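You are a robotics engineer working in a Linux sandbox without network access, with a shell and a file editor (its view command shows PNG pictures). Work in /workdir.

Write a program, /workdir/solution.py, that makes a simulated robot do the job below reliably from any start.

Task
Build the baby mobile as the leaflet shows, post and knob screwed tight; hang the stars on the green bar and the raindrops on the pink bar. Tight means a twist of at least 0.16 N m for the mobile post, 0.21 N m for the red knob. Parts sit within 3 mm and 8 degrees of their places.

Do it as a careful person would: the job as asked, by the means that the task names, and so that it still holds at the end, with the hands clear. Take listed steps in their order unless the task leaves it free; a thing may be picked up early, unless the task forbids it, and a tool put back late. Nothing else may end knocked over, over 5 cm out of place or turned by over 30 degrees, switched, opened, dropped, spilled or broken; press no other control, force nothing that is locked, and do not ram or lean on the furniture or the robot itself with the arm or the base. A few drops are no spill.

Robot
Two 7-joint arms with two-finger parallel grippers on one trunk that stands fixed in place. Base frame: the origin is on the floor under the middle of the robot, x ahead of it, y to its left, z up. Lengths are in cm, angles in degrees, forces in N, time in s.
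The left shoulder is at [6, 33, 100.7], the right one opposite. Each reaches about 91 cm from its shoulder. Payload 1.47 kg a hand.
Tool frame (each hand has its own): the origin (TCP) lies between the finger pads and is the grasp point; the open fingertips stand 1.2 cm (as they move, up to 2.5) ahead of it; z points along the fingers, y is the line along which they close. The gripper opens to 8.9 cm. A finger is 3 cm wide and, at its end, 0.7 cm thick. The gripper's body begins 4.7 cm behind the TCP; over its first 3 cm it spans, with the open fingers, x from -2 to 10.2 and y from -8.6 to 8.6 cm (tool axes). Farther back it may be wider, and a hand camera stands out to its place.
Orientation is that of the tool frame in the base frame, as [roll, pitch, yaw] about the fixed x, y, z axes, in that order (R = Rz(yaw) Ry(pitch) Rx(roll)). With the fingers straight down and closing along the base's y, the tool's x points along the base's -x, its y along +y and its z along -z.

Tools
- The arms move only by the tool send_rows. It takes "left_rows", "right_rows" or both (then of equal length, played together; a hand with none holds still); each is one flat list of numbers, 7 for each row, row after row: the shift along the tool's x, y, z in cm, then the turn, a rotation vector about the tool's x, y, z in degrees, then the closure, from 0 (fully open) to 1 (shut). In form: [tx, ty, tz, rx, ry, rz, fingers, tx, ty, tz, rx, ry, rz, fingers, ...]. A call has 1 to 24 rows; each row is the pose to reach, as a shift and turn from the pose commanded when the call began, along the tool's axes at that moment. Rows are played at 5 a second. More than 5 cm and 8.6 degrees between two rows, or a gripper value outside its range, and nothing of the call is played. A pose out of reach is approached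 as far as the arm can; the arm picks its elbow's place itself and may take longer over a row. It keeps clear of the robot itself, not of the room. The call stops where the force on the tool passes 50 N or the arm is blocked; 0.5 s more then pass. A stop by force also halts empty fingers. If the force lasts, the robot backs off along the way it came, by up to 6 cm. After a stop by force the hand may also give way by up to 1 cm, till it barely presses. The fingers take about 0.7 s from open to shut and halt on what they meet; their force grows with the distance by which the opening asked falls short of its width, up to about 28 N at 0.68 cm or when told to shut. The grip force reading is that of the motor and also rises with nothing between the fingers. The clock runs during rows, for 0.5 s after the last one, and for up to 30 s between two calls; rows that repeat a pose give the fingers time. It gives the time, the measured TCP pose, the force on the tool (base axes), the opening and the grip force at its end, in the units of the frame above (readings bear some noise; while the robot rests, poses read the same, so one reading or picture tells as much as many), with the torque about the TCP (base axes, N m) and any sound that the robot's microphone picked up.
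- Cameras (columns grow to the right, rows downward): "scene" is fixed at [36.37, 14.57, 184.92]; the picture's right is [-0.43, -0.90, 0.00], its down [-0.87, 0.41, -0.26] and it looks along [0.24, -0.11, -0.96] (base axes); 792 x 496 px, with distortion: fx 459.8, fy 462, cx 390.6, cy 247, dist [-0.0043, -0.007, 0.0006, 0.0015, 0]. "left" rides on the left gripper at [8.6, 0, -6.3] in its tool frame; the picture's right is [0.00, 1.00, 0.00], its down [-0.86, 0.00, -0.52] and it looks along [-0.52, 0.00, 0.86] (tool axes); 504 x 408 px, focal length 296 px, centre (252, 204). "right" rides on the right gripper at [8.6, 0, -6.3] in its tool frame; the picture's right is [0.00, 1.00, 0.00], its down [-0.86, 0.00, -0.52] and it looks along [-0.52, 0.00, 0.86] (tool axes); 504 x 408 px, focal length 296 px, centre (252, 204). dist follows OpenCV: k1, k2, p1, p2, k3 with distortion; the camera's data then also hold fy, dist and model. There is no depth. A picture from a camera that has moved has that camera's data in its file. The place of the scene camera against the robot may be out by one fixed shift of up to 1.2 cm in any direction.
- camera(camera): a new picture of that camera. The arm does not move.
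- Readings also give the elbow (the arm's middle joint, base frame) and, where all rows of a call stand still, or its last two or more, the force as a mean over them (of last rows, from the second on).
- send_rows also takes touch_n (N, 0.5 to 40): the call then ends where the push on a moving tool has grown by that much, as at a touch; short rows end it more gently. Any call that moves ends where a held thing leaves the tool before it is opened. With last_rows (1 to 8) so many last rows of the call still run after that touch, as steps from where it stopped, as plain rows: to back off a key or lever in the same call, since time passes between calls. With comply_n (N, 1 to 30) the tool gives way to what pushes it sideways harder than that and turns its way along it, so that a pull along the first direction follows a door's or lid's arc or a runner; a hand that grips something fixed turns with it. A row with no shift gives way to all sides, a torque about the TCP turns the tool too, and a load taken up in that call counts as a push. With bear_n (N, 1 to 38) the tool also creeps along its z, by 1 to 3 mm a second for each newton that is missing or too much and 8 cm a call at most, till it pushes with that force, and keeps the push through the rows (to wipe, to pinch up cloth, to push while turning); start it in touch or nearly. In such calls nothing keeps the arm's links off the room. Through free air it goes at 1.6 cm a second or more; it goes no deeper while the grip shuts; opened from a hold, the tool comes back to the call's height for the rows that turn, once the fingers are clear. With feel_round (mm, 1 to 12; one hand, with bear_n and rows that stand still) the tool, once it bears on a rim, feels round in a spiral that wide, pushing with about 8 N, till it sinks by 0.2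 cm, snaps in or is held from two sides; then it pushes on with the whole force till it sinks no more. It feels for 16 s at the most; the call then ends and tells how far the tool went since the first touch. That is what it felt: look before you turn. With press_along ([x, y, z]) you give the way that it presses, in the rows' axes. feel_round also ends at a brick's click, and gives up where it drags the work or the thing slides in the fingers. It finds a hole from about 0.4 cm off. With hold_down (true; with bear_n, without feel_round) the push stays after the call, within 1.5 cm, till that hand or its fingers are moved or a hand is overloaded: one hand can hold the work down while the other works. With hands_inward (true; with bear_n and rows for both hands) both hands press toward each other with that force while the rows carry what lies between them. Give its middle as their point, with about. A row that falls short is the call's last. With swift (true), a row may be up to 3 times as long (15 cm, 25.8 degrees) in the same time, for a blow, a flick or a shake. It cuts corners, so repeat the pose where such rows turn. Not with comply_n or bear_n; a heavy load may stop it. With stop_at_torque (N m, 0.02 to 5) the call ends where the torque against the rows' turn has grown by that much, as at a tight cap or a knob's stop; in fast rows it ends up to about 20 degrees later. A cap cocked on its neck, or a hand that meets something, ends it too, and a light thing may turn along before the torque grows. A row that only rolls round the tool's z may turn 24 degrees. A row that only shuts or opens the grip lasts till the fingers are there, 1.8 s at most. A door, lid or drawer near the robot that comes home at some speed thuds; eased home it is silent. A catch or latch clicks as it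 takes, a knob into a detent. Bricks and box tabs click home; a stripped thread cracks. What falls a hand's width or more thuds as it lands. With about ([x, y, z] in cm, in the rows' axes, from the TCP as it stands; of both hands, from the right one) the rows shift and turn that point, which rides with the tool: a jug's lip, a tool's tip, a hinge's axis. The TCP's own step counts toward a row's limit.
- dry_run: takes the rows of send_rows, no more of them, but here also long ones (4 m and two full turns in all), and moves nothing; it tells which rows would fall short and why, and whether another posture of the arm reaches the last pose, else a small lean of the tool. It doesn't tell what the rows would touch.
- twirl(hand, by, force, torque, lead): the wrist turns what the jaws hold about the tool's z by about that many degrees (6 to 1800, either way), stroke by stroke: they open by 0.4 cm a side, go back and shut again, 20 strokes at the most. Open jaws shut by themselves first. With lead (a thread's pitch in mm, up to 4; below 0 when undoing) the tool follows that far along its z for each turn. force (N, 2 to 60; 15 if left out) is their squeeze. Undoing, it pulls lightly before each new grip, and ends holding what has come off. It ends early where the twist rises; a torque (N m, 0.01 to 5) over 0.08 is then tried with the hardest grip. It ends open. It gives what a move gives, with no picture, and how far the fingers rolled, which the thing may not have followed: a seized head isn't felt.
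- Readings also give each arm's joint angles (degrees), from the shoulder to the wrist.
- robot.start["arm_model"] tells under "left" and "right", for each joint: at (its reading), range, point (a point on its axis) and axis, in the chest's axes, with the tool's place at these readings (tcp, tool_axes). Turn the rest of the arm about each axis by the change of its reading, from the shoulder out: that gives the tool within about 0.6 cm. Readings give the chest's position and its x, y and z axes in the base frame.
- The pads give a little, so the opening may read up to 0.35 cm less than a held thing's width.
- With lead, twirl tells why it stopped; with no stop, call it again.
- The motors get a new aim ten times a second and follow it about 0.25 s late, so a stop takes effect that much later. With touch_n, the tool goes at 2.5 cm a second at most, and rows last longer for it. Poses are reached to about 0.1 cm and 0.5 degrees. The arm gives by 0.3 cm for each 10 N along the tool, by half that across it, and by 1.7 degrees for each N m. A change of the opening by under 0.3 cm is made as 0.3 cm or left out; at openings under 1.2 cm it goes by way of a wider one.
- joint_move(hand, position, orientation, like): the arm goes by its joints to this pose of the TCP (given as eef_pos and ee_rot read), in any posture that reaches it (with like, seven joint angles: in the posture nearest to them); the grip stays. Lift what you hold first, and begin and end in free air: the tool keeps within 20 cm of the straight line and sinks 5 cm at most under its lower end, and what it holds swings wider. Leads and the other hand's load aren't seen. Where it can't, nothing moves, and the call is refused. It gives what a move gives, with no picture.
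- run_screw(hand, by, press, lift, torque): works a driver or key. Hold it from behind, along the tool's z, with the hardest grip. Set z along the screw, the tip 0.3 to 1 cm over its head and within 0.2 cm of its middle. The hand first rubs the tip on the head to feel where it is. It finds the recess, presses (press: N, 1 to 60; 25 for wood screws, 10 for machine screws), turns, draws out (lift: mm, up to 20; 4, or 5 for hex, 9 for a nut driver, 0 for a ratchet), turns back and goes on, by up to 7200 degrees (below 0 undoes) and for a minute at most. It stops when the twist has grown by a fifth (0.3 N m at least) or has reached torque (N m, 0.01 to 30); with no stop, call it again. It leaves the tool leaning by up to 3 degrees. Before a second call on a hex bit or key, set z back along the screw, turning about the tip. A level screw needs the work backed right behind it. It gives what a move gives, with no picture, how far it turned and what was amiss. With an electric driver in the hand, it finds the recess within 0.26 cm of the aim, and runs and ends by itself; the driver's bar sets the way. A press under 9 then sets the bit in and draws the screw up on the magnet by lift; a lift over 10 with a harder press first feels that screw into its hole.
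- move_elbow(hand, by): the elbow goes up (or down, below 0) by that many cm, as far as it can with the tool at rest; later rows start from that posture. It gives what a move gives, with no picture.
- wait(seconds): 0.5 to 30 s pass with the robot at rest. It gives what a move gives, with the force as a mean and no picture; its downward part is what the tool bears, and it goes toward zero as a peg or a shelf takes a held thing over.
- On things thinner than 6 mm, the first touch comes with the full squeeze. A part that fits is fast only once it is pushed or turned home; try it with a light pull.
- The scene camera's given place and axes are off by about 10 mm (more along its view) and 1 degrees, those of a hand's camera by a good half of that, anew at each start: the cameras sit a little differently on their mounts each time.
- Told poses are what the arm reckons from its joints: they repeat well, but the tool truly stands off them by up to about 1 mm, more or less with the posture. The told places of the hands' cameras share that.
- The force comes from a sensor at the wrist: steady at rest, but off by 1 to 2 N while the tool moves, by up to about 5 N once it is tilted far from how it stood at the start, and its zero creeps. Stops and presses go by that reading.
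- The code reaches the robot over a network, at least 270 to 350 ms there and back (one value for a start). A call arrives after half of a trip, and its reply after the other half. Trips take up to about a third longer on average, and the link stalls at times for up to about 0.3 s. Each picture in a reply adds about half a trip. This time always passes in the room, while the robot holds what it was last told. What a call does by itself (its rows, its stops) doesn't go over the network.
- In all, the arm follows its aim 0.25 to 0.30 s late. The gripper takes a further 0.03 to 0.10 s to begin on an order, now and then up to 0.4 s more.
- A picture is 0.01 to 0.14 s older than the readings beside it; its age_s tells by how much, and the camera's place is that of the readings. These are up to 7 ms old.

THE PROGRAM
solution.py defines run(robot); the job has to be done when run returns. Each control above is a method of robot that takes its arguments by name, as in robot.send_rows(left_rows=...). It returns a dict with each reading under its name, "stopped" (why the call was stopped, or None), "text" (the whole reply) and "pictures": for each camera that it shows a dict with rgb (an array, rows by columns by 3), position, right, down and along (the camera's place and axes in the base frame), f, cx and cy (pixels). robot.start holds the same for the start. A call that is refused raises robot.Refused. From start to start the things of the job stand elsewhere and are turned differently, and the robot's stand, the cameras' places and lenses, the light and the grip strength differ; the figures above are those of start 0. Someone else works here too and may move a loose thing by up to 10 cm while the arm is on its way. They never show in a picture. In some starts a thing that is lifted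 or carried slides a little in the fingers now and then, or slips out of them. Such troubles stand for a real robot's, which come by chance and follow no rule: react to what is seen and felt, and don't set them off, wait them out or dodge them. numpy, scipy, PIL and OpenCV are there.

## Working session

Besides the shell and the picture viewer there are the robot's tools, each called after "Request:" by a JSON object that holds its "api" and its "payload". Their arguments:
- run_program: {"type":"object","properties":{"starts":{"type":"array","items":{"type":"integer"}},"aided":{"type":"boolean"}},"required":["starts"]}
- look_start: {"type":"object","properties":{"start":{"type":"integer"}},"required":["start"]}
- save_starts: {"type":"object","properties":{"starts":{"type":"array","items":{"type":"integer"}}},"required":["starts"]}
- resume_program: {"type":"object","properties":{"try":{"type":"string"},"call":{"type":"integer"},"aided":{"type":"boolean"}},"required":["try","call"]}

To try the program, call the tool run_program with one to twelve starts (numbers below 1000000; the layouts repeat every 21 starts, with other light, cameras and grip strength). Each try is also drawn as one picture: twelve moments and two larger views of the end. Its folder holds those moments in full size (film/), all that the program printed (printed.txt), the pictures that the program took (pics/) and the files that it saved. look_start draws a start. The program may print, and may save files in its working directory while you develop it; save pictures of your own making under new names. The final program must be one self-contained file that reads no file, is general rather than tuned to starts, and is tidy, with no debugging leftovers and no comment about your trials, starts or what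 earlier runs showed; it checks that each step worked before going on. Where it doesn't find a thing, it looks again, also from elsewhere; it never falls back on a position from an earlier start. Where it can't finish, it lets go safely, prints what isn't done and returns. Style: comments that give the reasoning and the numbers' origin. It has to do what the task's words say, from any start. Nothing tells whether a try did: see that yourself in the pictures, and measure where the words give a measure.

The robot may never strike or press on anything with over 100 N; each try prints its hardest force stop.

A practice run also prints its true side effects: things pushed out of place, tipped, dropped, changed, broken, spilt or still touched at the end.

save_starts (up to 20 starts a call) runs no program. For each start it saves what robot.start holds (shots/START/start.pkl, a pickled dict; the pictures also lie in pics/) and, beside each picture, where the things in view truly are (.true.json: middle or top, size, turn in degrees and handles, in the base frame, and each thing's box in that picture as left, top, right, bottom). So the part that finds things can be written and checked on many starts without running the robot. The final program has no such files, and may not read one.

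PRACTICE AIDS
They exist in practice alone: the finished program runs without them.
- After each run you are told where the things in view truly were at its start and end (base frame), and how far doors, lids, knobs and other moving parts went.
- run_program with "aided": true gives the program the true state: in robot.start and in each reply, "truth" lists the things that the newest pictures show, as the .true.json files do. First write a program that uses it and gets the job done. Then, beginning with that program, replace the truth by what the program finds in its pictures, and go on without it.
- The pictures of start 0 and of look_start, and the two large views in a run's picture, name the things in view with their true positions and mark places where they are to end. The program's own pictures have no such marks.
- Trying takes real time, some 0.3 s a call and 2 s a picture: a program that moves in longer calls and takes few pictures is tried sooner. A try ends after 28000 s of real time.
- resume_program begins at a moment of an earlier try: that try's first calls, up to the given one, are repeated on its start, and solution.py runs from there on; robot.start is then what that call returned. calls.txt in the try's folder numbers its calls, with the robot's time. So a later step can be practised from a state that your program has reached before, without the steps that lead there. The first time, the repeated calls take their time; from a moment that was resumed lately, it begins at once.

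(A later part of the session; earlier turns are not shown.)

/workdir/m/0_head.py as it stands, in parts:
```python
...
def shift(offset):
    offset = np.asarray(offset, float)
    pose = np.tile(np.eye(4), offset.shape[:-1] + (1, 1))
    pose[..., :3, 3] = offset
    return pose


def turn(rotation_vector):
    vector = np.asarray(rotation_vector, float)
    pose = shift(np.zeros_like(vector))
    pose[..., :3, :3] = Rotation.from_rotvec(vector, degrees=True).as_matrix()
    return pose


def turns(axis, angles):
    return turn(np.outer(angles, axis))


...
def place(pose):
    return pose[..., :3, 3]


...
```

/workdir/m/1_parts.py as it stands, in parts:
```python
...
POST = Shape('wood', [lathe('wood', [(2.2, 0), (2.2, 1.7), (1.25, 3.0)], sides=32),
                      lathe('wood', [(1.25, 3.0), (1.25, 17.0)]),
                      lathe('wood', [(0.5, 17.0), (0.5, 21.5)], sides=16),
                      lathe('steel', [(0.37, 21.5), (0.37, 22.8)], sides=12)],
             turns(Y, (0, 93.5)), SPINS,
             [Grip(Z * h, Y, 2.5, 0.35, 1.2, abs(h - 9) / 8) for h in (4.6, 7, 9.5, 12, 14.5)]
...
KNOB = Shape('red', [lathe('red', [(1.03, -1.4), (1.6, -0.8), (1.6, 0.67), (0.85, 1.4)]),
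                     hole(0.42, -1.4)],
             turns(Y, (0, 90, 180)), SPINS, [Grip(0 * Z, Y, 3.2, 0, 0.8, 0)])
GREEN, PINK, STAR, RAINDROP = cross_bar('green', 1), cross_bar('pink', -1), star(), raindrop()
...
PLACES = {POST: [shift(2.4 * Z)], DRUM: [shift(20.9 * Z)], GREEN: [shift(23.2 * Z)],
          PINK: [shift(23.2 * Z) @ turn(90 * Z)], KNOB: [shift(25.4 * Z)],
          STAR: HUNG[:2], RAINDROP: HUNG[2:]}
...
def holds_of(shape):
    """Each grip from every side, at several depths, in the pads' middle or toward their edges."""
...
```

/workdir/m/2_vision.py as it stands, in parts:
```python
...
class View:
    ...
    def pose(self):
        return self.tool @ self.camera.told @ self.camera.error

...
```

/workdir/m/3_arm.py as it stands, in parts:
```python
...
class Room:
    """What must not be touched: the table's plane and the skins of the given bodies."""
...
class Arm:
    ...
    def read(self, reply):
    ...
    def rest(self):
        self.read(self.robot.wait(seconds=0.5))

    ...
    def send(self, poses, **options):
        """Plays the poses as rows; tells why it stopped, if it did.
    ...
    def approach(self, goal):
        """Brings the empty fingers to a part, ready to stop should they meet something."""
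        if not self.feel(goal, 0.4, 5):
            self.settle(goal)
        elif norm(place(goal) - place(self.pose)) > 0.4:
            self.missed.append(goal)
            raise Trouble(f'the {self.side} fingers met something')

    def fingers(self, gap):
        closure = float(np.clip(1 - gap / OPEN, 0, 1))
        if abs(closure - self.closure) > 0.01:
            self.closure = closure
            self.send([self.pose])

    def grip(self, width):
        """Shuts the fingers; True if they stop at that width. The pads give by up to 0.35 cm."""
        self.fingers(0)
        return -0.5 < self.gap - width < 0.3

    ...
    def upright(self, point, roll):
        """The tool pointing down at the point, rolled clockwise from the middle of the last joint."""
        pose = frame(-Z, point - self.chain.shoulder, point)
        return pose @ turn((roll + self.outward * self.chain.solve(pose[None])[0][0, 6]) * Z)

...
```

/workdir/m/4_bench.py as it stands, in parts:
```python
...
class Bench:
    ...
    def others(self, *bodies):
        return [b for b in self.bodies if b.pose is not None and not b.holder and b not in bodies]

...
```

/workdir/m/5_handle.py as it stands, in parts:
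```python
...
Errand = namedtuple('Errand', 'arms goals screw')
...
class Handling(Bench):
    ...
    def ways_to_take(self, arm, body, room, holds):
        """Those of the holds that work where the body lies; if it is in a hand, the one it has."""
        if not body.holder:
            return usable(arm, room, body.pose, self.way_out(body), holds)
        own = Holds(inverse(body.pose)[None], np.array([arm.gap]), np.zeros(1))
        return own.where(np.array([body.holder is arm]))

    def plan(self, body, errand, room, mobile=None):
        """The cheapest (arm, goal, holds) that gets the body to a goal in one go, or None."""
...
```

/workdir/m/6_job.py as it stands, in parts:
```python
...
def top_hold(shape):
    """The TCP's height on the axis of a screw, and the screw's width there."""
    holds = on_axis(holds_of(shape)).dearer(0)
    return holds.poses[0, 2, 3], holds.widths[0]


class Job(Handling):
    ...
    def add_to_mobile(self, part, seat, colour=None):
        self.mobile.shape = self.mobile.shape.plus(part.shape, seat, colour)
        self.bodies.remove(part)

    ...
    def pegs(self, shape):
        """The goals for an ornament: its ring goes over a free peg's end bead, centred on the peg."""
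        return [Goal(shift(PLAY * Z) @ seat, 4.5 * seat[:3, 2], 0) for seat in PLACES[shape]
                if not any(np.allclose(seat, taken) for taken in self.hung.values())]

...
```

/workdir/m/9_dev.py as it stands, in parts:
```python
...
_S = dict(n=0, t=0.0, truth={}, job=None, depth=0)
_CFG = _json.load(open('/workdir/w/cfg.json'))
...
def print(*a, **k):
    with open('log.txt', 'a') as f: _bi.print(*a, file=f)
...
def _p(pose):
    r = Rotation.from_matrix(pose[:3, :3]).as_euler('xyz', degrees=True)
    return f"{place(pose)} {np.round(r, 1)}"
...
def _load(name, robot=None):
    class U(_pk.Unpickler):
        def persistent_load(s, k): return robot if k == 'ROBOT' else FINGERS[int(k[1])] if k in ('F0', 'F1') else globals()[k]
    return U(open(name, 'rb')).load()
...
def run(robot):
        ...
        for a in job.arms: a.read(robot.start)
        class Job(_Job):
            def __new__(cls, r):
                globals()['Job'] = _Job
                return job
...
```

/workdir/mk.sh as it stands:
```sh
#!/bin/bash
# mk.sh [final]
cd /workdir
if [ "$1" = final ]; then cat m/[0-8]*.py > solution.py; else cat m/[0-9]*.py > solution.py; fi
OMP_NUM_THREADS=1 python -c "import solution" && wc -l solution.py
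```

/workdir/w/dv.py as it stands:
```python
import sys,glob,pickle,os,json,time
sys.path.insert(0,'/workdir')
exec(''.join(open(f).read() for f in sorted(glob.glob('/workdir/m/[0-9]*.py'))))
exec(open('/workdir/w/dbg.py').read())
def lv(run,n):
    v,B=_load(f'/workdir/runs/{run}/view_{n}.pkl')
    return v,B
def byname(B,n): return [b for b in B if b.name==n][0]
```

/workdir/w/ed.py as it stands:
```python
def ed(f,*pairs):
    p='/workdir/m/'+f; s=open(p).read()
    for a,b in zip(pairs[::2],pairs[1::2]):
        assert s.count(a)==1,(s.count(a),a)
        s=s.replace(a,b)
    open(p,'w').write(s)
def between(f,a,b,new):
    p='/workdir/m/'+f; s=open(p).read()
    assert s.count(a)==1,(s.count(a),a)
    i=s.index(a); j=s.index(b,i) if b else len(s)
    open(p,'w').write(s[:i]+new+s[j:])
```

```bash
cd /workdir; w/L 017_start1 88 150 | grep -v "held err" | head -30; echo; w/L 017_start1 434 705 | grep -v "held err\|tighten knob\|STEP" | head -62
```

```text
[92] in hand [0.08 -0. 18.44] [179.7 0.1 -75.] first [0.1 -0.04 18.39] [180. 0.1 -75.1] err [-0.03 0.02 0.] ty -96.0 tt 0
[92] fetched left goal tool [59.31 3.94 94.84] [180. 0.3 -29.4] in hand [0.08 -0. 18.44] [179.7 0.1 -75.]
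[92] bring left 
[98] in hand [0.08 -0. 18.44] [179.7 0.1 -75.] first [0.1 -0.04 18.39] [180. 0.1 -75.1] err [-0.05 -0. 0.07] ty -39.0 tt 0
[98] mobile [59.29 4.07 74.02] [0. 0. 0.6] err [-0.01 0.07 -0.03] ty 12.0 tt 0
[102] send {touch_n: 3.0} [59.26 4.05 95.37] [180. 0.5 71.2] F [0.1 -0.2 -0.6] T [-0.06 0.11 0.] h=0.51
[103] send {bear_n: 5} [59.27 4.03 95.31] [-179.6 0.8 -88.6] F [-3.2 0.5 4.] T [-0.02 0.1 0.03] h=0.45
[105] tighten post 0.24
[114] post 0.94 n 205 [59.29 4.16 76.94] [0.4 -0. -13.6] err [-0.03 -0.01 0.14] ty 161.0 tt 0
[119] grip left True 2.47/2.5 [59.26 4.07 95.26] [-179.9 0. 111.6] F [0.6 0. -0.1]
[120] send {bear_n: 5, stop_at_torque: 0.09} [59.24 4.05 95.18] [-180. 0.3 -168.5] F [-0.9 1.5 4.5] T [0.05 0.07 0.04] 
[127] grip left True 2.47/2.5 [59.24 4.08 95.3] [179.9 0.2 111.1] F [0.4 0.4 0.5]
[128] send {bear_n: 5, stop_at_torque: 0.09} [59.26 4.02 95.21] [179.9 0. -168.1] F [-1.2 2.1 4.3] T [-0.03 0.09 0.03] 
[135] grip left True 2.47/2.5 [59.26 4.08 95.11] [-179.9 0.2 111.5] F [0. 0. 0.2]
[136] send {bear_n: 5, stop_at_torque: 0.09} d [59.26 4.06 94.99] [-180. 0.1 -157.2] F [-0.1 -0.2 1.1] T [-0.03 0.04 -0.01] 
[143] grip left True 2.47/2.5 [59.29 4.1 95.1] [179.9 0.1 111.3] F [-0.1 0.1 0.2]
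[144] send {bear_n: 18, stop_at_torque: 0.24} [59.27 4.01 94.68] [179.9 -0.4 51.8] F [-6.1 3.2 18.1] T [0.02 0.21 0.03] 

[434] knob 0.92 n 115 [59.09 3.1 100.08] [0.4 0.2 -74.7] err [-0.01 0. -0.03] ty 153.0 tt 0
[439] grip left True 3.12/3.2 [59.05 3.12 101.78] [180. 0.2 110.6] F [1.2 0.6 0.5]
[440] send {bear_n: 5, stop_at_torque: 0.09} d [59.05 3.1 101.65] [179.9 0.1 -169.2] F [0.3 1.3 1.1] T [-0.11 -0.03 0.01] 
[447] grip left True 3.19/3.2 [59.09 3.11 101.65] [-179.9 -0. 110.5] F [0.6 0.3 0.6]
[448] send {bear_n: 18, stop_at_torque: 0.28} [59.05 3.02 100.86] [179.3 0. 50.9] F [-2.9 2.2 16.9] T [0.09 0.11 0.04] 
[455] grip left True 3.07/3.2 [59.08 3.13 101.73] [-179.7 -0.1 110.5] F [1.6 0.5 0.5]
[456] send {bear_n: 23, stop_at_torque: 0.28} d [59.1 2.96 100.49] [179.6 0.6 96.6] F [0.3 1.2 1.4] T [-0.05 0.02 -0.02] 
[463] grip left True 3.19/3.2 [59.11 3.1 101.57] [179.8 0.1 110.6] F [-0.4 0.3 0.7]
[464] send {bear_n: 28, stop_at_torque: 0.28} [59.03 2.96 100.44] [179.8 0.1 50.9] F [-7.4 3.6 27.3] T [0.12 0.55 0.18] 
[467] TROUBLE the left arm did not arrive: out of reach < play < roll_to < tighten < screw
[477] knob 0.92 n 116 [59.11 3.08 99.9] [0.4 0.2 -74.7] err [0.01 -0.02 -0.01] ty 115.0 tt 0
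[482] grip left True 3.19/3.2 [59.15 3.04 101.58] [-180. 0. 110.7] F [-0.4 0.3 0.8]
[483] send {bear_n: 5, stop_at_torque: 0.09} [59.13 3.13 101.48] [-179.7 0.5 -169.2] F [-0.2 1. 6.5] T [-0.02 0.01 0.03] 
[490] grip left True 3.17/3.2 [59.11 3.06 101.46] [-180. -0.3 110.8] F [0.4 0.6 1.]
[491] send {bear_n: 5, stop_at_torque: 0.09} d [59.08 3.07 101.45] [-179.9 0.3 80.1] F [-0.1 0.4 1.6] T [-0.01 -0.04 -0.02] 
[498] grip left True 3.17/3.2 [59.13 3.01 101.51] [179.8 0.1 110.6] F [0.1 0.8 0.7]
[499] send {bear_n: 18, stop_at_torque: 0.28} [59.04 3.03 100.88] [179.3 0. 50.6] F [-5.8 2.2 18.3] T [-0.01 0.18 0.05] 
[506] grip left True 3.07/3.2 [59.13 3.13 101.48] [-179.7 -0.1 110.5] F [0. 0.8 0.8]
[507] send {bear_n: 23, stop_at_torque: 0.28} d [59.14 2.96 100.49] [179.6 0.5 107.4] F [-0.1 0.8 1.7] T [-0.04 0.05 -0.02] 
[514] grip left True 3.12/3.2 [59.07 3.08 101.46] [179.8 -0.1 110.5] F [0.4 0.6 0.8]
[515] send {bear_n: 28, stop_at_torque: 0.28} [59.04 2.96 100.46] [179.6 0.5 51.1] F [-8.5 3.3 28.1] T [0.28 0.64 0.17] 
[518] TROUBLE the left arm did not arrive: out of reach < play < roll_to < tighten < screw
[528] knob 0.92 n 115 [59.11 3.09 99.78] [0.4 0.2 -74.6] err [0.01 -0.01 -0.03] ty 36.0 tt 0
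[533] grip left True 3.07/3.2 [59.1 3.1 101.45] [179.6 -0.1 110.4] F [0. 0.6 0.9]
[534] send {bear_n: 5, stop_at_torque: 0.09} d [59.12 3.11 101.45] [179.8 0. 110.4] F [-0.2 0.6 0.9] T [-0.07 -0.04 -0.02] 
[541] grip left True 3.07/3.2 [59.14 3.08 101.47] [-179.8 0.1 110.9] F [0.1 1. 3.1]
[542] send {bear_n: 18, stop_at_torque: 0.28} [59.11 3.06 101.04] [179.4 -0.2 50.7] F [-3. 2. 18.] T [-0.02 0.06 0.04] 
[549] grip left True 3.07/3.2 [59.1 3.06 101.37] [179.7 -0. 110.7] F [0.1 0.8 0.8]
[550] send {bear_n: 23, stop_at_torque: 0.28} [59.05 3.01 100.45] [179.6 0.3 51.1] F [-6. 2.7 22.4] T [0.03 0.43 0.12] 
[553] TROUBLE the left arm did not arrive: out of reach < play < roll_to < tighten < screw
[563] knob 0.89 n 111 [59.11 3.1 99.71] [0.4 0.2 -74.6] err [0.01 -0. 0.] ty -84.0 tt 0
[568] grip left True 3.07/3.2 [59.14 3.01 101.41] [-179.6 0. 110.5] F [0.8 0.8 1.]
[569] send {bear_n: 5, stop_at_torque: 0.09} d [59.12 3.02 101.4] [-180. 0.1 110.] F [1.6 0.5 0.8] T [-0.12 -0.03 0.] 
[576] grip left True 3.07/3.2 [59.09 3.12 101.44] [-179.9 -0.4 110.5] F [1.3 1.2 1.]
[577] send {bear_n: 18, stop_at_torque: 0.28} [59.1 3.05 100.95] [179.2 -0.1 50.8] F [-4.7 3.8 17.] T [0.08 0.13 0.04] 
[584] grip left True 3.07/3.2 [59.1 3.09 101.4] [-179.8 0.1 110.5] F [0.9 0.8 0.9]
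[585] send {bear_n: 23, stop_at_torque: 0.28} [59.08 3. 100.43] [179.7 0.2 50.8] F [-5.9 3. 22.3] T [0. 0.38 0.18] 
[588] TROUBLE the left arm did not arrive: out of reach < play < roll_to < tighten < screw
[598] knob 0.93 n 116 [59.12 3.09 99.67] [0.4 0.2 -74.6] err [0.02 -0.01 -0.04] ty 156.0 tt 0
[603] grip left True 3.07/3.2 [59.15 2.99 101.36] [179.9 -0.2 110.7] F [-0.4 0.6 0.6]
[604] send {bear_n: 5, stop_at_torque: 0.09} d [59.18 3.17 101.25] [-179.8 0.2 -146.3] F [0.7 0.7 0.7] T [-0.09 0.02 0.01] 
[611] grip left True 3.19/3.2 [59.16 3.1 101.32] [179.9 0.1 110.9] F [-0.1 0.8 0.5]
[612] send {bear_n: 18, stop_at_torque: 0.28} [59.06 3. 100.43] [179.6 0.2 50.8] F [-5.7 3.8 18.8] T [-0.07 0.34 0.15] 
[619] grip left True 3.19/3.2 [59.11 3.1 101.24] [179.8 -0.3 110.9] F [0.2 0.8 0.9]
[620] send {bear_n: 23, stop_at_torque: 0.28} [59.08 3. 100.45] [179.7 0.5 51.] F [-8.6 4.7 23.9] T [0.04 0.41 0.16] 
[627] grip left True 3.07/3.2 [59.12 3.09 101.19] [-179.7 0.3 110.9] F [1.6 0.9 0.9]
[628] send {bear_n: 28, stop_at_torque: 0.28} d [59.16 2.99 100.46] [179.6 0.5 101.2] F [-0.3 1.3 1.8] T [-0.03 0.08 -0.03] 
[635] grip left True 3.17/3.2 [59.12 3.15 101.17] [179.9 0. 110.6] F [-0.4 0.8 0.7]
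[636] send {bear_n: 33, stop_at_torque: 0.28} [59.12 3.02 100.44] [179.7 0.3 51.] F [-9. 5.7 32.7] T [0.16 0.69 0.23] 
[643] grip left True 3.07/3.2 [59.15 3.06 101.27] [-179.9 0. 110.9] F [1.8 1. 0.5]
[644] send {bear_n: 5, stop_at_torque: 0.09} [59.19 3.09 101.16] [-180. 0.2 -169.4] F [0.6 2.1 4.2] T [-0.13 -0.11 0.04] 
[651] grip left True 3.19/3.2 [59.13 3.09 101.14] [-179.8 -0. 110.7] F [0.8 1.1 0.8]
[652] send {bear_n: 5, stop_at_torque: 0.09} d [59.12 3.1 101.13] [179.7 0.1 110.7] F [0.9 0.9 0.9] T [-0.12 -0.07 0.01] 
[659] grip left True 3.17/3.2 [59.11 3.16 101.2] [-179.8 0.2 110.7] F [1.3 1.1 0.5]
[660] send {bear_n: 18, stop_at_torque: 0.28} [59.08 2.99 100.54] [179.7 -0.4 50.6] F [-5.6 4.2 17.4] T [0.03 0.04 0.05] 
[667] grip left True 3.07/3.2 [59.13 3.18 101.24] [-179.7 0.3 110.3] F [0.1 0.8 0.3]
[668] send {bear_n: 23, stop_at_torque: 0.28} [59.09 3.04 100.45] [179.8 0. 51.2] F [-6.7 4.1 23.9] T [0.04 0.44 0.18] 
[675] grip left True 3.07/3.2 [59.13 3.11 101.15] [-180. 0. 110.8] F [0.8 0.9 0.6]
[676] send {bear_n: 28, stop_at_torque: 0.28} d [59.13 3.02 100.46] [179.8 0.3 68.5] F [-1.6 0.7 2.4] T [-0.03 0.04 -0.09] 
[683] grip left True 3.19/3.2 [59.17 3.03 101.2] [180. -0.2 110.5] F [0.4 0.6 0.8]
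[684] send {bear_n: 33, stop_at_torque: 0.28} d [59.21 2.98 100.48] [180. 0.6 102.8] F [-1.8 -0.1 1.6] T [-0.04 0.15 -0.03] 
[691] grip left True 3.19/3.2 [59.19 3.02 101.2] [-179.9 -0.1 111.] F [0.7 0.9 0.8]
```

```bash
cd /workdir; W=150 w/L 017_start4 48 520 | grep -v "held err\|STEP\|grip left True\|fetched\|^.[0-9]*. bring" | head -100
```

```text
[50] foot 0.96 n 589 [63.21 -7.19 74.01] [-0.5 0.1 -2.1] err [-0.08 0.13 -0.04] ty 106.0 tt 0
[50] green bar 0.92 n 903 [59.21 18.99 74.94] [-0.2 0.2 91.5] err [-0.09 -0.01 0.14] ty -89.0 tt 0
[50] pink bar 0.97 n 760 [65.16 20.99 74.93] [-0.4 0.4 89.9] err [-0.04 -0.01 0.14] ty -90.0 tt 0
[50] post 0.96 n 626 [73.93 26.74 76.4] [179.4 86.6 77.7] err [-0.09 0. 0.13] ty -102.0 tt 94
[50] star 0.86 n 617 [64.68 -23.21 74.85] [-0.1 -0.1 0.8] err [0.02 0.06 0.05] ty -89.0 tt 90
[50] star 0.94 n 197 [82.87 -36.24 74.77] [0.2 0.1 12.9] err [0.27 0.03 -0.03] ty -77.0 tt 90
[50] raindrop 0.97 n 402 [69.84 -35.92 74.8] [-0. -0.1 -25.4] err [0.05 -0.05 -0.] ty -115.0 tt 90
[50] raindrop 0.97 n 412 [78.79 -22.35 74.79] [0. -0. -16.3] err [0.03 0.08 -0.02] ty -106.0 tt 90
[50] knob 0.94 n 76 [79.21 0.24 75.39] [0. 0. -0.1] err [0.01 -0.06 -0.01] ty 50.0 tt 0
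[50] drum 0.82 n 211 [79.93 20.28 75.54] [0.1 -0.3 -1.7] err [-0.17 -0.02 0.04] ty -78.0 tt 0
[50] move_aside green bar 
[50] take left green bar 
[57] green bar 0.98 n 205 [59.24 19.09 74.93] [-0.2 0.3 91.5] err [-0.06 0.09 0.13] ty -89.0 tt 0
[60] green bar 0.99 n 423 [59.24 19.09 74.9] [-0.2 0.4 91.5] err [-0.06 0.09 0.09] ty -89.0 tt 0
[69] set_down left 
[73] in hand [4.31 0. 5.32] [180. 29.8 180.] first [4.29 0.03 5.37] [-179.7 29.8 -179.7] err [-0.17 0.05 0.01] ty -1.0 tt 0
[75] send {touch_n: 3.0} [83.63 10.02 77.33] [179.8 -30. 0.1] F [0. 0. -0.8] T [0.04 0.02 0.01] h=-22.33
[79] green bar 0.98 n 213 [90.02 10. 74.82] [0. 0.1 179.9] err [-0.08 0. 0.02] ty 0.0 tt 0
[79] move_aside pink bar 
[79] take right pink bar 
[85] pink bar 0.94 n 218 [65.08 21.01 74.91] [-0.4 0.2 90.2] err [-0.12 0.01 0.12] ty -90.0 tt 0
[88] pink bar 0.96 n 431 [65.11 21. 74.91] [-0.4 -0.1 90.1] err [-0.09 0. 0.12] ty -90.0 tt 0
[94] grip right True 2.40/2.4 [65.13 17.02 77.43] [179.4 -30.2 90.3] F [-0.4 -0.1 1.3]
[97] set_down right 
[100] in hand [2.08 0. 4.39] [179.9 -30.9 0.1] first [2.17 -0.02 4.08] [-179.9 -30.5 -0.2] err [-0.11 0.09 0.03] ty -150.0 tt 2
[102] send {touch_n: 3.0} [76.54 -12.08 77.48] [-179.9 -31. 30.1] F [-0.1 0. 1.1] T [-0.08 0.06 -0.03] h=-22.41
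[106] pink bar 0.96 n 219 [79.97 -10.05 74.84] [0. 0. 30.3] err [-0.13 0.05 0.05] ty -150.0 tt 0
[106] move_aside post 
[106] take left post 
[112] post 0.97 n 192 [73.93 26.72 76.38] [179.1 86.7 77.5] err [-0.07 -0.03 0.12] ty -102.0 tt 94
[115] post 0.98 n 389 [73.93 26.71 76.4] [178.8 86.7 77.1] err [-0.07 -0.03 0.14] ty -102.0 tt 94
[124] set_down left 
[128] in hand [-9.62 -0.02 1.45] [173.9 -89.7 6.2] first [-9.49 0.05 1.15] [-6.6 -89.6 -173.7] err [-0.02 0.06 -0.16] ty 90.0 tt 0
[130] send {touch_n: 3.0} [64.93 33.94 83.47] [164.6 -89.5 -74.5] F [-1.4 -2.9 1.6] T [0.2 -0.03 0.23] h=-2.56
[134] post 0.95 n 187 [64.9 32.67 73.87] [-0.1 0.2 -86.] err [0.02 0.04 -0.13] ty 90.0 tt 0
[134] slide_foot 
[134] take left foot 
[139] foot 0.97 n 197 [63.21 -7.26 73.97] [0. 0.2 -3.3] err [-0.08 0.04 -0.08] ty 106.0 tt 0
[152] foot 0.97 n 194 [63.14 11.88 73.96] [0.1 0.4 -2.9] err [-0.05 -0.02 -0.09] ty 102.0 tt 0
[152] start_thread post
[152] take left post 
[156] post 0.89 n 110 [64.8 32.58 73.87] [-0.1 -0. -83.1] err [-0.08 -0.02 -0.13] ty 90.0 tt 0
[159] post 0.93 n 274 [64.8 32.59 73.9] [0.1 -0.1 -83.6] err [-0.11 0.01 -0.1] ty 90.0 tt 0
[170] in hand [-0.08 -0. 18.45] [179.7 -0.1 75.] first [-0.06 0.03 18.44] [179.8 0.1 75.] err [-0.18 -0.01 -0.14] ty 90.0 tt 0
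[178] in hand [0.06 -0.02 18.4] [-179.8 -0. 75.] first [-0.06 0.03 18.44] [179.8 0.1 75.] err [0.01 -0.1 -0.04] ty 179.0 tt 0
[178] mobile [63.19 11.79 73.95] [0. 0. -3.2] err [-0.01 -0.11 -0.1] ty 102.0 tt 0
[182] send {touch_n: 3.0} [63.17 11.74 95.19] [-179.9 -0.1 79.3] F [0.9 -0.7 -0.3] T [-0.02 0.1 -0.01] h=0.44
[183] send {bear_n: 5} [63.38 12.15 95.12] [-179.4 -0.2 -80.7] F [1.6 1.7 2.9] T [0. 0.1 0.04] h=0.37
[185] tighten post 0.24
[194] post 0.93 n 202 [63.57 11.95 76.86] [0.5 0.3 -155.7] err [-0.01 -0.09 0.06] ty 18.0 tt 0
[200] send {bear_n: 5, stop_at_torque: 0.09} [63.41 12.04 95.07] [-179.6 0. -160.1] F [-1.3 1.4 6.] T [0.04 0.21 0.02] 
[208] send {bear_n: 5, stop_at_torque: 0.09} [63.45 12.04 95.14] [-179.9 -0.1 -159.6] F [-1.6 1.4 5.2] T [0.15 0.11 0.03] 
[216] send {bear_n: 5, stop_at_torque: 0.09} d [63.48 12.02 95.07] [179.9 0. 117.6] F [0.7 -1.4 -0.4] T [0.06 0.07 0.01] 
[224] send {bear_n: 18, stop_at_torque: 0.24} [63.42 11.98 94.77] [179.5 -0.2 59.9] F [-6.1 3. 17.] T [0.16 0.32 0.01] 
[232] send {bear_n: 23, stop_at_torque: 0.24} [63.47 11.98 94.69] [179.7 0.8 60.] F [-8.3 3.2 22.8] T [-0.13 0.84 0.04] 
[240] send {bear_n: 28, stop_at_torque: 0.24} [63.7 12.07 94.65] [179.4 0.8 59.8] F [-0.8 3.5 27.3] T [0.23 0.8 -0.06] 
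[248] send {bear_n: 5, stop_at_torque: 0.09} d [63.29 11.73 94.67] [-179.8 0.1 90.] F [1.1 -0.9 0.] T [0.04 0.14 -0.01] 
[256] send {bear_n: 18, stop_at_torque: 0.24} [63.49 11.91 94.74] [179.3 0.3 60.3] F [-5.8 -0.3 16.4] T [0.07 0.41 0.01] 
[264] send {bear_n: 23, stop_at_torque: 0.24} d [63.34 11.82 94.9] [-179.8 0. 119.8] F [-1.2 -0.2 -0.1] T [0.03 0.08 -0.02] 
[272] send {bear_n: 28, stop_at_torque: 0.24} [64.19 12.37 94.68] [179.1 1.3 60.4] F [5.9 2.4 28.4] T [-0.37 1.32 0.03] 
[280] send {bear_n: 5, stop_at_torque: 0.09} [63.11 12.49 94.74] [179. -0.5 -159.5] F [-2.8 3.3 7.9] T [0.22 0.22 0.04] 
[288] send {bear_n: 5, stop_at_torque: 0.09} d [63.32 11.88 94.85] [179.9 -0.2 119.5] F [-2.3 -1.8 0.4] T [-0.13 0.27 -0.04] 
[296] send {bear_n: 18, stop_at_torque: 0.24} [63.4 11.85 94.96] [179.8 -0.3 59.9] F [-8.4 -0.9 17.] T [0.16 0.49 0.04] 
[304] send {bear_n: 23, stop_at_torque: 0.24} d [63.28 11.69 94.67] [179.9 0.8 59.7] F [-2.4 -0.6 3.] T [0.08 0.1 0.] 
[312] send {bear_n: 28, stop_at_torque: 0.24} [64.16 12.39 94.64] [179. 1.2 60.3] F [3.4 3.6 28.2] T [-0.76 1.25 -0.03] 
[320] send {bear_n: 5, stop_at_torque: 0.09} d [63.51 11.99 94.72] [179.2 0.1 120.] F [-1.5 -3.1 -0.3] T [-0.06 0.26 0.03] 
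[322] TROUBLE the post does not get tight < tighten < screw
[323] tighten post 0.24
[333] post 0.93 n 194 [63.85 11.73 76.66] [0.4 0.1 -155.7] err [-0.01 -0.01 0.06] ty 89.0 tt 0
[339] send {bear_n: 5, stop_at_torque: 0.09} [63.72 11.83 95.01] [-179.9 0. -160.4] F [-2.6 0.3 4.7] T [0.07 0.18 0.03] 
[347] send {bear_n: 5, stop_at_torque: 0.09} d [63.79 11.8 95.02] [179.9 -0.1 118.8] F [0.2 0. 0.4] T [0.09 0.2 0.] 
[355] send {bear_n: 18, stop_at_torque: 0.24} [63.78 11.87 94.81] [179.6 -0.1 59.8] F [-7.5 3. 17.4] T [0.13 0.4 0.03] 
[362] send {bear_n: 23, stop_at_torque: 0.24} d [63.74 11.76 94.55] [179.6 0.5 73.] F [0.1 0. 1.1] T [0.02 0.13 -0.04] 
[370] send {bear_n: 28, stop_at_torque: 0.24} d [63.85 11.73 94.57] [179.6 0.5 112.9] F [-1.9 -0.1 0.8] T [0.05 0.06 -0.03] 
[378] send {bear_n: 33, stop_at_torque: 0.24} [63.7 11.74 94.52] [179.4 0.8 59.8] F [-13.1 5. 33.2] T [-0.19 0.78 0.06] 
[386] send {bear_n: 5, stop_at_torque: 0.09} d [63.68 11.86 94.6] [-179.8 0.1 119.8] F [1.9 -1.3 0.] T [0.02 0.13 0.] 
[394] send {bear_n: 18, stop_at_torque: 0.24} [63.83 11.78 94.99] [179.7 -0.1 60.4] F [-8.7 0.8 17.8] T [0.12 0.39 0.03] 
[402] send {bear_n: 23, stop_at_torque: 0.24} [63.88 11.88 94.53] [179.9 0.9 59.9] F [-6.1 2.6 22.6] T [-0.09 0.84 0.05] 
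[410] send {bear_n: 28, stop_at_torque: 0.24} [63.95 11.87 94.52] [179.9 0.3 59.9] F [-1.5 3.4 27.8] T [0.16 1.05 0.04] 
[418] send {bear_n: 5, stop_at_torque: 0.09} [63.75 11.93 94.5] [180. -0.1 -159.9] F [2.2 2.3 4.] T [0.23 0.05 0.03] 
[426] send {bear_n: 5, stop_at_torque: 0.09} d [63.75 11.81 94.92] [179.9 0.2 118.5] F [-0.5 -0.6 0.7] T [0.06 0.12 -0.03] 
[434] send {bear_n: 18, stop_at_torque: 0.24} [63.74 11.75 94.59] [179.9 -0.3 60.3] F [-9.1 2.5 18.3] T [0.08 0.47 0.04] 
[442] send {bear_n: 23, stop_at_torque: 0.24} [63.7 11.89 94.53] [179.7 0.4 60.5] F [-9.3 3.5 22.5] T [-0.13 0.73 0.05] 
[450] send {bear_n: 28, stop_at_torque: 0.24} [63.67 11.82 94.52] [179.9 0.3 59.6] F [-11.9 5.6 28.1] T [0.07 0.64 0.05] 
[458] send {bear_n: 5, stop_at_torque: 0.09} [63.87 12.05 94.47] [-179.6 0.2 -160.] F [4. 2.1 5.1] T [-0.13 0.05 0.03] 
[460] TROUBLE the post does not get tight < tighten < screw
[461] tighten post 0.24
[470] post 0.92 n 191 [63.78 11.93 76.39] [0.4 0. -155.7] err [-0.06 -0.01 -0.01] ty 155.0 tt 0
[476] send {bear_n: 5, stop_at_torque: 0.09} [63.84 12.31 94.44] [179.8 0.3 -159.8] F [0.5 2.6 5.6] T [0.05 0.16 0.27] 
[484] send {bear_n: 5, stop_at_torque: 0.09} [63.53 11.56 94.45] [-179.5 -0.1 -160.4] F [0.6 -3.6 5.1] T [-0.03 0.07 0.29] 
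[491] grip left False 0.00/2.5 [63.74 12.01 94.78] [180. 0. 120.3] F [0.3 -1. -0.9]
[491] TROUBLE the fingers did not get the post < tighten < screw
[493] tighten post 0.24
[504] post False sup 0.11 n 24 [63.63 11.68 76.37] [0.4 0. -155.7] err [-6.61 -2.55 -1.23] ty -173.0 tt 14
[504] TROUBLE the post is not where it was < tighten < screw
[505] find foot
[515] foot 0.83 n 244 [72.96 15.95 75.7] [8.3 -12.6 -1.5] err [-0.14 -0.1 0.09] ty 111.0 tt 14
[515] find post
```

```bash
cd /workdir; W=150 w/L 017_start13 48 260 | grep -v "held err\|STEP\|grip left True\|fetched\|^.[0-9]*. bring" | grep -v " bar 0" | head -70
```

```text
[50] foot 0.98 n 750 [63.31 -14.42 74.01] [0.2 0. 0.6] err [0.02 -0.02 -0.04] ty 73.0 tt 0
[50] post 0.91 n 280 [97.39 -8.32 76.23] [179.7 86.8 26.6] err [0.34 0.22 -0.01] ty -153.0 tt 94
[50] star 0.85 n 390 [60.63 -30.66 74.87] [0.2 -0.5 29.8] err [0.08 0.07 0.05] ty -60.0 tt 90
[50] star 0.85 n 133 [73.87 -43.66 74.79] [0.1 0.1 -25.9] err [0.15 -0.13 -0.] ty -115.0 tt 90
[50] raindrop 0.90 n 162 [59.96 -48.1 74.78] [0.1 0. -9.8] err [0.02 -0.1 -0.02] ty -100.0 tt 90
[50] raindrop 0.94 n 372 [74.75 -31.4 74.83] [0.1 0.1 -21.2] err [0.07 -0.03 0.04] ty -111.0 tt 90
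[50] knob 0.97 n 154 [82.73 -1.79 75.39] [0. 0. 8.2] err [0.03 0.01 -0.01] ty -42.0 tt 0
[50] drum 0.93 n 378 [72. 17.51 75.48] [0.2 -0.4 0.1] err [0. 0.01 -0.02] ty -160.0 tt 0
[50] move_aside green bar 
[50] take left green bar 
[69] set_down left 
[72] in hand [3.42 0. 2.16] [179.9 -0.2 0.1] first [3.43 -0. 2.03] [-179.9 0.5 -0.1] err [-0.05 -0.05 0.05] ty -60.0 tt 0
[74] send {touch_n: 3.0} [70.81 7.95 77.01] [180. 0. -60.1] F [-0.4 0.5 0.3] T [-0.1 -0.1 0.01] h=-22.35
[78] move_aside pink bar 
[78] take left pink bar 
[93] set_down left 
[96] in hand [3.46 0. 2.05] [180. -0.1 -0.] first [3.51 -0.01 2.07] [180. 0.1 -0.1] err [0.07 -0. 0.23] ty -150.0 tt 1
[98] send {touch_n: 3.0} [57.01 15.78 77.09] [-179.9 -0.3 30.2] F [-1.2 1. 0.9] T [-0.02 -0.21 0.07] h=-22.14
[102] slide_foot 
[102] take right foot 
[108] foot 0.97 n 208 [63.32 -14.41 74.02] [-0.1 0.2 0.7] err [0.03 -0. -0.03] ty 73.0 tt 0
[111] foot 0.98 n 409 [63.3 -14.41 74.03] [0. 0.2 0.6] err [0. -0.01 -0.02] ty 73.0 tt 0
[117] grip right True 0.72/0.8 [63.34 -14.39 79.13] [-179.9 0. 30.6] F [1. -1.4 -0.5]
[126] foot 0.97 n 203 [57.97 1.94 74.01] [0. 0.1 0.] err [-0.02 0.04 -0.04] ty 75.0 tt 0
[126] start_thread post
[126] move_aside post 
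[126] take right post 
[130] post 0.94 n 157 [96.97 -8.5 76.28] [179.7 86.7 26.6] err [-0.08 0.05 0.03] ty -153.0 tt 94
[133] post 0.94 n 305 [97. -8.51 76.42] [179.8 86.4 26.7] err [-0.05 0.05 0.11] ty -153.0 tt 94
[139] grip right True 2.48/2.5 [81.78 -16.3 77.23] [-179.9 -18.5 26.8] F [0.5 0.5 0.]
[142] set_down right 
[145] in hand [13.89 -0.1 10.83] [179.6 -56.8 -179.9] first [16.24 -0.07 5.85] [179.6 -75.9 -179.9] err [-0.05 0.01 0.03] ty 177.0 tt 19
[147] send {touch_n: 3.0} [53.57 22.38 91.58] [179.5 57.1 179.6] F [1.3 0.9 1.7] T [-0.06 0.23 -0.1] h=-2.36
[151] post 0.92 n 167 [55.05 22.42 74.03] [0. 0. 3.7] err [0.06 0.02 0.03] ty 177.0 tt 0
[151] take left post 
[158] post 0.86 n 111 [55.02 22.39 74.04] [-0. 0.1 0.7] err [0.04 0. 0.04] ty 177.0 tt 0
[161] post 0.92 n 293 [55.02 22.4 74.04] [-0. 0. 4.9] err [0.02 0.01 0.04] ty 177.0 tt 0
[172] in hand [-0.01 0. 18.38] [-180. -0.1 -30.] first [-0.07 0.01 18.48] [179.9 0.2 -30.1] err [0.04 -0. 0.03] ty 177.0 tt 0
[178] in hand [0.62 -0.02 18.35] [178.9 2. -30.] first [-0.07 0.01 18.48] [179.9 0.2 -30.1] err [0.02 0.19 0.05] ty -89.0 tt 0
[178] mobile [58. 1.96 74.05] [0. 0. 0.] err [-0. 0.06 0.] ty 75.0 tt 0
[182] send {touch_n: 3.0} [58.01 2.07 96.18] [180. 2.3 69.] F [-0.3 0.3 1.2] T [-0.1 -0.09 0.03] h=1.36
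[183] send {bear_n: 5} [58.21 1.95 96.17] [-179.5 2.3 -90.7] F [0. 0.2 4.9] T [-0.1 -0.29 0.02] h=1.35
[183] TROUBLE the thread did not take the post < start_thread < screw
[184] start_thread post
[186] in hand [0.44 -0.28 18.37] [180. 2. -30.] first [-0.07 0.01 18.48] [179.9 0.2 -30.1] err [-0.02 0. -0.04] ty 113.0 tt 2
[192] in hand [0.92 -0.31 18.31] [179.2 3.5 -30.] first [-0.07 0.01 18.48] [179.9 0.2 -30.1] err [0.07 0.14 0.1] ty -87.0 tt 1
[192] mobile [58.02 1.98 74.07] [0. 0. 0.6] err [0.02 0.08 0.02] ty 75.0 tt 0
[196] send {touch_n: 3.0} [58.1 2.14 96.15] [178.7 3.4 70.1] F [-0.6 0.9 0.7] T [-0.15 -0.1 0.01] h=1.35
[197] send {bear_n: 5} [58.07 1.81 96.11] [179. 3.4 -89.8] F [0.4 0.7 4.4] T [-0.11 -0.39 0.] h=1.31
[197] TROUBLE the thread did not take the post < start_thread < screw
[198] start_thread post
[200] in hand [0.72 -0.5 18.33] [-179.8 3.2 -30.] first [-0.07 0.01 18.48] [179.9 0.2 -30.1] err [0.01 0.04 0.] ty 115.0 tt 1
[206] in hand [-0.2 -0.35 18.25] [-178.3 -0.4 -29.9] first [-0.07 0.01 18.48] [179.9 0.2 -30.1] err [-0. -0.21 0.08] ty -85.0 tt 0
[206] mobile [58.03 1.98 74.06] [0. 0. 0.9] err [0.03 0.08 0.01] ty 75.0 tt 0
[210] send {touch_n: 3.0} [57.89 1.87 96.2] [178.4 -1.2 70.8] F [-0.8 1.1 0.8] T [-0.15 -0.11 0.] h=1.48
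[211] send {bear_n: 5} [58.08 2.08 96.13] [178. -1. -89.4] F [-1.9 1.1 4.] T [-0.22 0.05 0.02] h=1.42
[211] TROUBLE the thread did not take the post < start_thread < screw
[212] start_thread post
[214] in hand [0.77 0.06 18.32] [178.3 2.4 -30.] first [-0.07 0.01 18.48] [179.9 0.2 -30.1] err [0.01 0.01 0.04] ty 116.0 tt 3
[220] in hand [1.14 0.02 18.25] [177.9 3.5 -30.] first [-0.07 0.01 18.48] [179.9 0.2 -30.1] err [0.09 0.15 0.09] ty -86.0 tt 1
[220] mobile [58.01 1.97 74.06] [0. 0. -0.2] err [0.01 0.07 0.01] ty 75.0 tt 0
[224] send {touch_n: 3.0} [58.05 2.03 96.09] [-179.7 3.8 68.3] F [-0.5 0.6 0.7] T [-0.16 -0.13 0.02] h=1.35
[225] send {bear_n: 5} [58.11 1.87 96.09] [-179.4 3.7 -91.9] F [-0.7 -0.2 5.1] T [-0.06 -0.08 -0.04] h=1.35
[225] TROUBLE the thread did not take the post < start_thread < screw
[226] start_thread post
[228] in hand [1.11 -0.19 18.27] [178.5 3.9 -30.] first [-0.07 0.01 18.48] [179.9 0.2 -30.1] err [-0.04 0. -0.02] ty 114.0 tt 1
[234] in hand [0.43 -0.08 18.21] [179.7 1.1 -29.9] first [-0.07 0.01 18.48] [179.9 0.2 -30.1] err [-0.01 -0.07 0.08] ty -85.0 tt 0
[234] mobile [58.01 1.96 74.05] [0. 0. -0.1] err [0.01 0.06 0.] ty 75.0 tt 0
[238] send {touch_n: 3.0} [57.93 1.92 96.11] [179.8 1. 69.6] F [-0.9 0.9 0.9] T [-0.13 -0.13 0.01] h=1.44
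[239] send {bear_n: 5} [58.06 1.95 96.06] [179.5 0.6 -90.2] F [-1.7 0.7 3.9] T [-0.12 0.01 0.] h=1.39
```

```bash
cd /workdir; cat >> w/dv.py <<'EOF'
def st(run,n=None):
    ns=sorted(int(f.split('_')[-1][:-4]) for f in glob.glob(f'/workdir/runs/{run}/state_*.pkl'))
    n=ns[-1] if n is None else max(k for k in ns if k<=n)
    job,step=_load(f'/workdir/runs/{run}/state_{n}.pkl'); _S['job']=job
    return job
import builtins; print=builtins.print
def _log(*a): pass
EOF
cat > w/u3.py <<'EOF'
exec(open('/workdir/w/dv.py').read())
for run,name in (('017_start9','knob'),('017_start14','pink')):
    j=st(run); b=getattr(j,name); print(run,_p(b.pose),_p(j.mobile.pose))
    for arm in j.arms:
        for tag,room in (('all',Room(j.others(b))),('nomobile',Room(j.others(b,j.mobile))),('empty',Room([]))):
            h=j.ways_to_take(arm,b,room,holds_of(b.shape)); print(arm.side,tag,h.count,h.prices[:1],_p(b.pose@h.poses[0]) if h.count else '')
# hanging without turning
j=st('017_start1',700); 
j.add_to_mobile(j.knob,PLACES[KNOB][0])
for yaw in range(0,180,15):
    j.mobile.pose=shift((59,3,74))@turn(yaw*Z); s=''
    t0=time.time()
    for shape in (STAR,RAINDROP):
        for g in j.pegs(shape):
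            for b in [b for b in j.bodies if b.shape is shape]:
                p=j.plan(b,Errand(j.arms,[g],False),Room(j.others(b)))
                s+=f' {p[0].side[0]}{p[2].prices[0]:4.1f}' if p else '  --- '
            s+=' |'
    print(yaw,s,round(time.time()-t0,1))
EOF
OMP_NUM_THREADS=1 python w/u3.py; grep -c "" runs/017_start9/printed.txt; grep "TROUBLE" runs/017_start{3,9,14}/printed.txt | cut -c1-170 | uniq -f3 | head -20
```

```text
017_start9 [84.58  0.06 74.65] [-1.9 -0.1 -0.3] [60.55  4.77 74.01] [  0.    0.  147.6]
left all 0 [] 
left nomobile 0 [] 
left empty 0 [] 
right all 0 [] 
right nomobile 0 [] 
right empty 0 [] 
017_start14 [80.56  5.59 74.96] [ 0.   0.3 -8.4] [59.13  3.32 73.95] [  0.    0.  -60.4]
left all 0 [] 
left nomobile 85 [1.45] [76.64  6.17 77.13] [-180.   -14.7   -8.4]
left empty 85 [1.45] [76.64  6.17 77.13] [-180.   -14.7   -8.4]
right all 0 [] 
right nomobile 47 [2.55] [76.21  6.23 77.12] [-180.   -44.7   -8.4]
right empty 47 [2.55] [76.21  6.23 77.12] [-180.   -44.7   -8.4]
0   ---   ---  | r 4.4 r 3.7 |  ---   ---  | r 2.9 r 4.1 | 3.8
15   ---   ---  | r 4.1 r 6.7 |  ---   ---  | r 2.6 r 5.5 | 1.9
30   ---   ---  | r 3.8 r 6.7 | r 8.8  ---  | r 5.6  ---  | 1.7
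45   ---   ---  | r 3.8 r 6.7 | r 3.6 r 3.7 |  ---   ---  | 1.8
60  l 5.9  ---  | r 3.8 r 4.1 | r 2.7 r 2.7 |  ---   ---  | 1.8
75  l 4.7  ---  | r 3.3 r 3.5 | r 3.1 r 3.2 |  ---   ---  | 2.1
90  l 3.8  ---  | r 3.6 r 3.1 | r 3.7 r 4.8 |  ---   ---  | 2.7
105  l 5.6  ---  | r 2.5 r 2.8 | r 4.3 r 6.2 |  ---   ---  | 2.5
120  r 6.7  ---  | r 6.7 r 5.6 | r 4.3 r 5.7 |  ---   ---  | 1.9
135  r 3.3 r 3.8 |  ---   ---  | r 4.3 r 4.7 |  ---   ---  | 1.7
150  r 2.5 r 2.9 |  ---   ---  | r 4.1 r 4.2 |  ---   ---  | 1.7
165  r 3.1 r 3.3 |  ---   ---  | r 3.4 r 3.5 |  ---   ---  | 1.7
214
runs/017_start3/printed.txt:[294 535s] TROUBLE the post does not get tight < tighten < screw
runs/017_start3/printed.txt:[305 554s] TROUBLE the post is not where it was < tighten < screw
runs/017_start3/printed.txt:[578 1017s] TROUBLE the knob slipped out of the fingers < send < play < travel < go < set_down < move_aside < fetch < start_thread < screw
runs/017_start3/printed.txt:[725 1237s] TROUBLE the knob slipped out of the fingers < send < play < line < set_down < move_aside < fetch < start_thread < screw
runs/017_start3/printed.txt:[904 1538s] TROUBLE the knob does not get tight < tighten < screw
runs/017_start3/printed.txt:[935 1588s] TROUBLE the fingers did not get the knob < tighten < screw
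runs/017_start3/printed.txt:[947 1610s] TROUBLE the knob is not where it was < tighten < screw
runs/017_start3/printed.txt:[1037 1786s] TROUBLE the fingers did not get the knob < tighten < screw
runs/017_start3/printed.txt:[1049 1806s] TROUBLE the knob is not where it was < tighten < screw
runs/017_start3/printed.txt:[1060 1831s] TROUBLE the left arm did not arrive: out of reach < play < travel < go < inspect < find < locate_both < screw
runs/017_start3/printed.txt:[1101 1914s] TROUBLE the fingers did not get the knob < tighten < screw
runs/017_start3/printed.txt:[1114 1935s] TROUBLE the knob is not where it was < tighten < screw
runs/017_start9/printed.txt:[387 659s] TROUBLE the knob is out of reach < push < move_aside < fetch < start_thread < screw
runs/017_start14/printed.txt:[162 332s] TROUBLE the thread did not take the post < start_thread < screw
runs/017_start14/printed.txt:[316 597s] TROUBLE the post does not get tight < tighten < screw
runs/017_start14/printed.txt:[405 763s] TROUBLE the left arm did not arrive: out of reach < play < roll_to < tighten < screw
runs/017_start14/printed.txt:[621 1145s] TROUBLE the pink bar is out of reach < push < move_aside < fetch < stack
```

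```bash
cd /workdir; python - <<'EOF'
exec(open('/workdir/w/ed.py').read())
ed('9_dev.py',"""        class Job(_Job):""","""        if _CFG.get('exp'):
            _S['job'] = job
            try: exec(open(_CFG['exp']).read(), dict(globals(), job=job, robot=robot))
            except Exception: print(_tb.format_exc())
            return
        class Job(_Job):""")
EOF
cat > w/x1.py <<'EOF'
arm=job.builder; over,width=top_hold(POST)
start=arm.upright(place(job.mobile.pose@PLACES[POST][0])+over*Z,-140)
arm.approach(start); print('idle',arm.force,arm.torque); arm.grip(width)
arm.send(arm.pose@turns(Z,(-3,-6,-9,-12,-15)),bear_n=12)
arm.send(arm.pose@turns(Z,(-3,-6,-9)),bear_n=12)
arm.send(arm.pose@turns(Z,(0,0,0)),bear_n=5)
arm.send(arm.pose@turns(Z,(20,40,60,80)),bear_n=5,stop_at_torque=0.09); print(_S['last']['text'])
arm.rest(); print(arm.torque)
for push in (10,10,10,10,10,10,10,10,10,15,15,15,20,20,20,25,25,25,30,30,30):
    arm.send(arm.pose@turns(Z,(0,0,2,4)),bear_n=push)
    robot.camera(camera='left'); print('      ',[(t['name'][7:],t['yaw']) for t in _S['truth'] if 'foot' in t['name'] or 'post' in t['name']])
arm.send([arm.pose@shift(-1.0*Z)]); arm.fingers(4)
EOF
echo '{"resume":["/workdir/runs/017_start1/state_277.pkl"],"exp":"/workdir/w/x1.py"}' > w/cfg.json; ./mk.sh; sed -n 275,279p runs/017_start1/calls.txt
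```

```text
2111 solution.py
275 515.9 s send_rows
276 517.2 s wait
277 517.5 s camera
278 522.4 s send_rows
279 526.4 s send_rows
```

Request:
{"api": "resume_program", "payload": {"try": "017_start1", "call": 277, "aided": true}}

```text
start 1: the program ran to its end; ended at 518 s after 0 calls; force stops 0; side effects: none; picture: runs/018_start1/film.png
truly, at the start (base frame, cm): mobile foot middle [59.3, 4.0, 75.9], turned 12.0 degrees; mobile drum middle [71.2, 40.8, 75.5], turned -175.0 degrees; green cross bar middle [52.3, 29.5, 74.8], turned 79.0 degrees; pink cross bar middle [59.9, 33.7, 74.8], turned 90.0 degrees; wooden star middle [56.5, -15.1, 74.8], turned -95.0 degrees; wooden star middle [70.6, -22.1, 74.8], turned -86.0 degrees; wooden raindrop middle [59.2, -27.3, 74.8], turned -70.0 degrees; wooden raindrop middle [69.0, -12.5, 74.8], turned -91.0 degrees; mobile post middle [78.3, 28.0, 75.6], turned 163.0 degrees; red knob middle [72.2, 17.9, 75.4], turned -134.0 degrees
truly, at the end (base frame, cm): mobile foot middle [59.0, 3.1, 75.9], turned -99.0 degrees; mobile drum middle [71.2, 40.8, 75.5], turned -175.0 degrees; green cross bar middle [52.3, 29.5, 74.8], turned 79.0 degrees; pink cross bar middle [59.9, 33.7, 74.8], turned 90.0 degrees; wooden star middle [56.5, -15.1, 74.8], turned -95.0 degrees; wooden star middle [70.6, -22.1, 74.8], turned -86.0 degrees; wooden raindrop middle [59.2, -27.3, 74.8], turned -70.0 degrees; wooden raindrop middle [69.0, -12.5, 74.8], turned -91.0 degrees; mobile post middle [59.0, 3.1, 87.8], turned -149.0 degrees; red knob middle [72.2, 17.9, 75.4], turned -134.0 degrees; leaflet middle [95.3, -10.3, 87.3], turned -76.0 degrees
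call last):
  File "solution.py", line 2108, in run
    try: _run(robot)
         ~~~~^^^^^^^
  File "solution.py", line 1968, in run
    job = Job(robot)
  File "solution.py", line 1571, in __init__
    super().__init__(robot)
    ~~~~~~~~~~~~~~~~^^^^^^^
  File "solution.py", line 1072, in __init__
    self.arms = [Arm(robot, 'left'), Arm(robot, 'right')]
                                     ~~~^^^^^^^^^^^^^^^^
  File "solution.py", line 878, in __init__
    self.camera = Camera(robot.start['pictures'][side], self.pose)
                         ~~~~~~~~~~~~~~~~~~~~~~~^^^^^^
KeyError: 'right'
```

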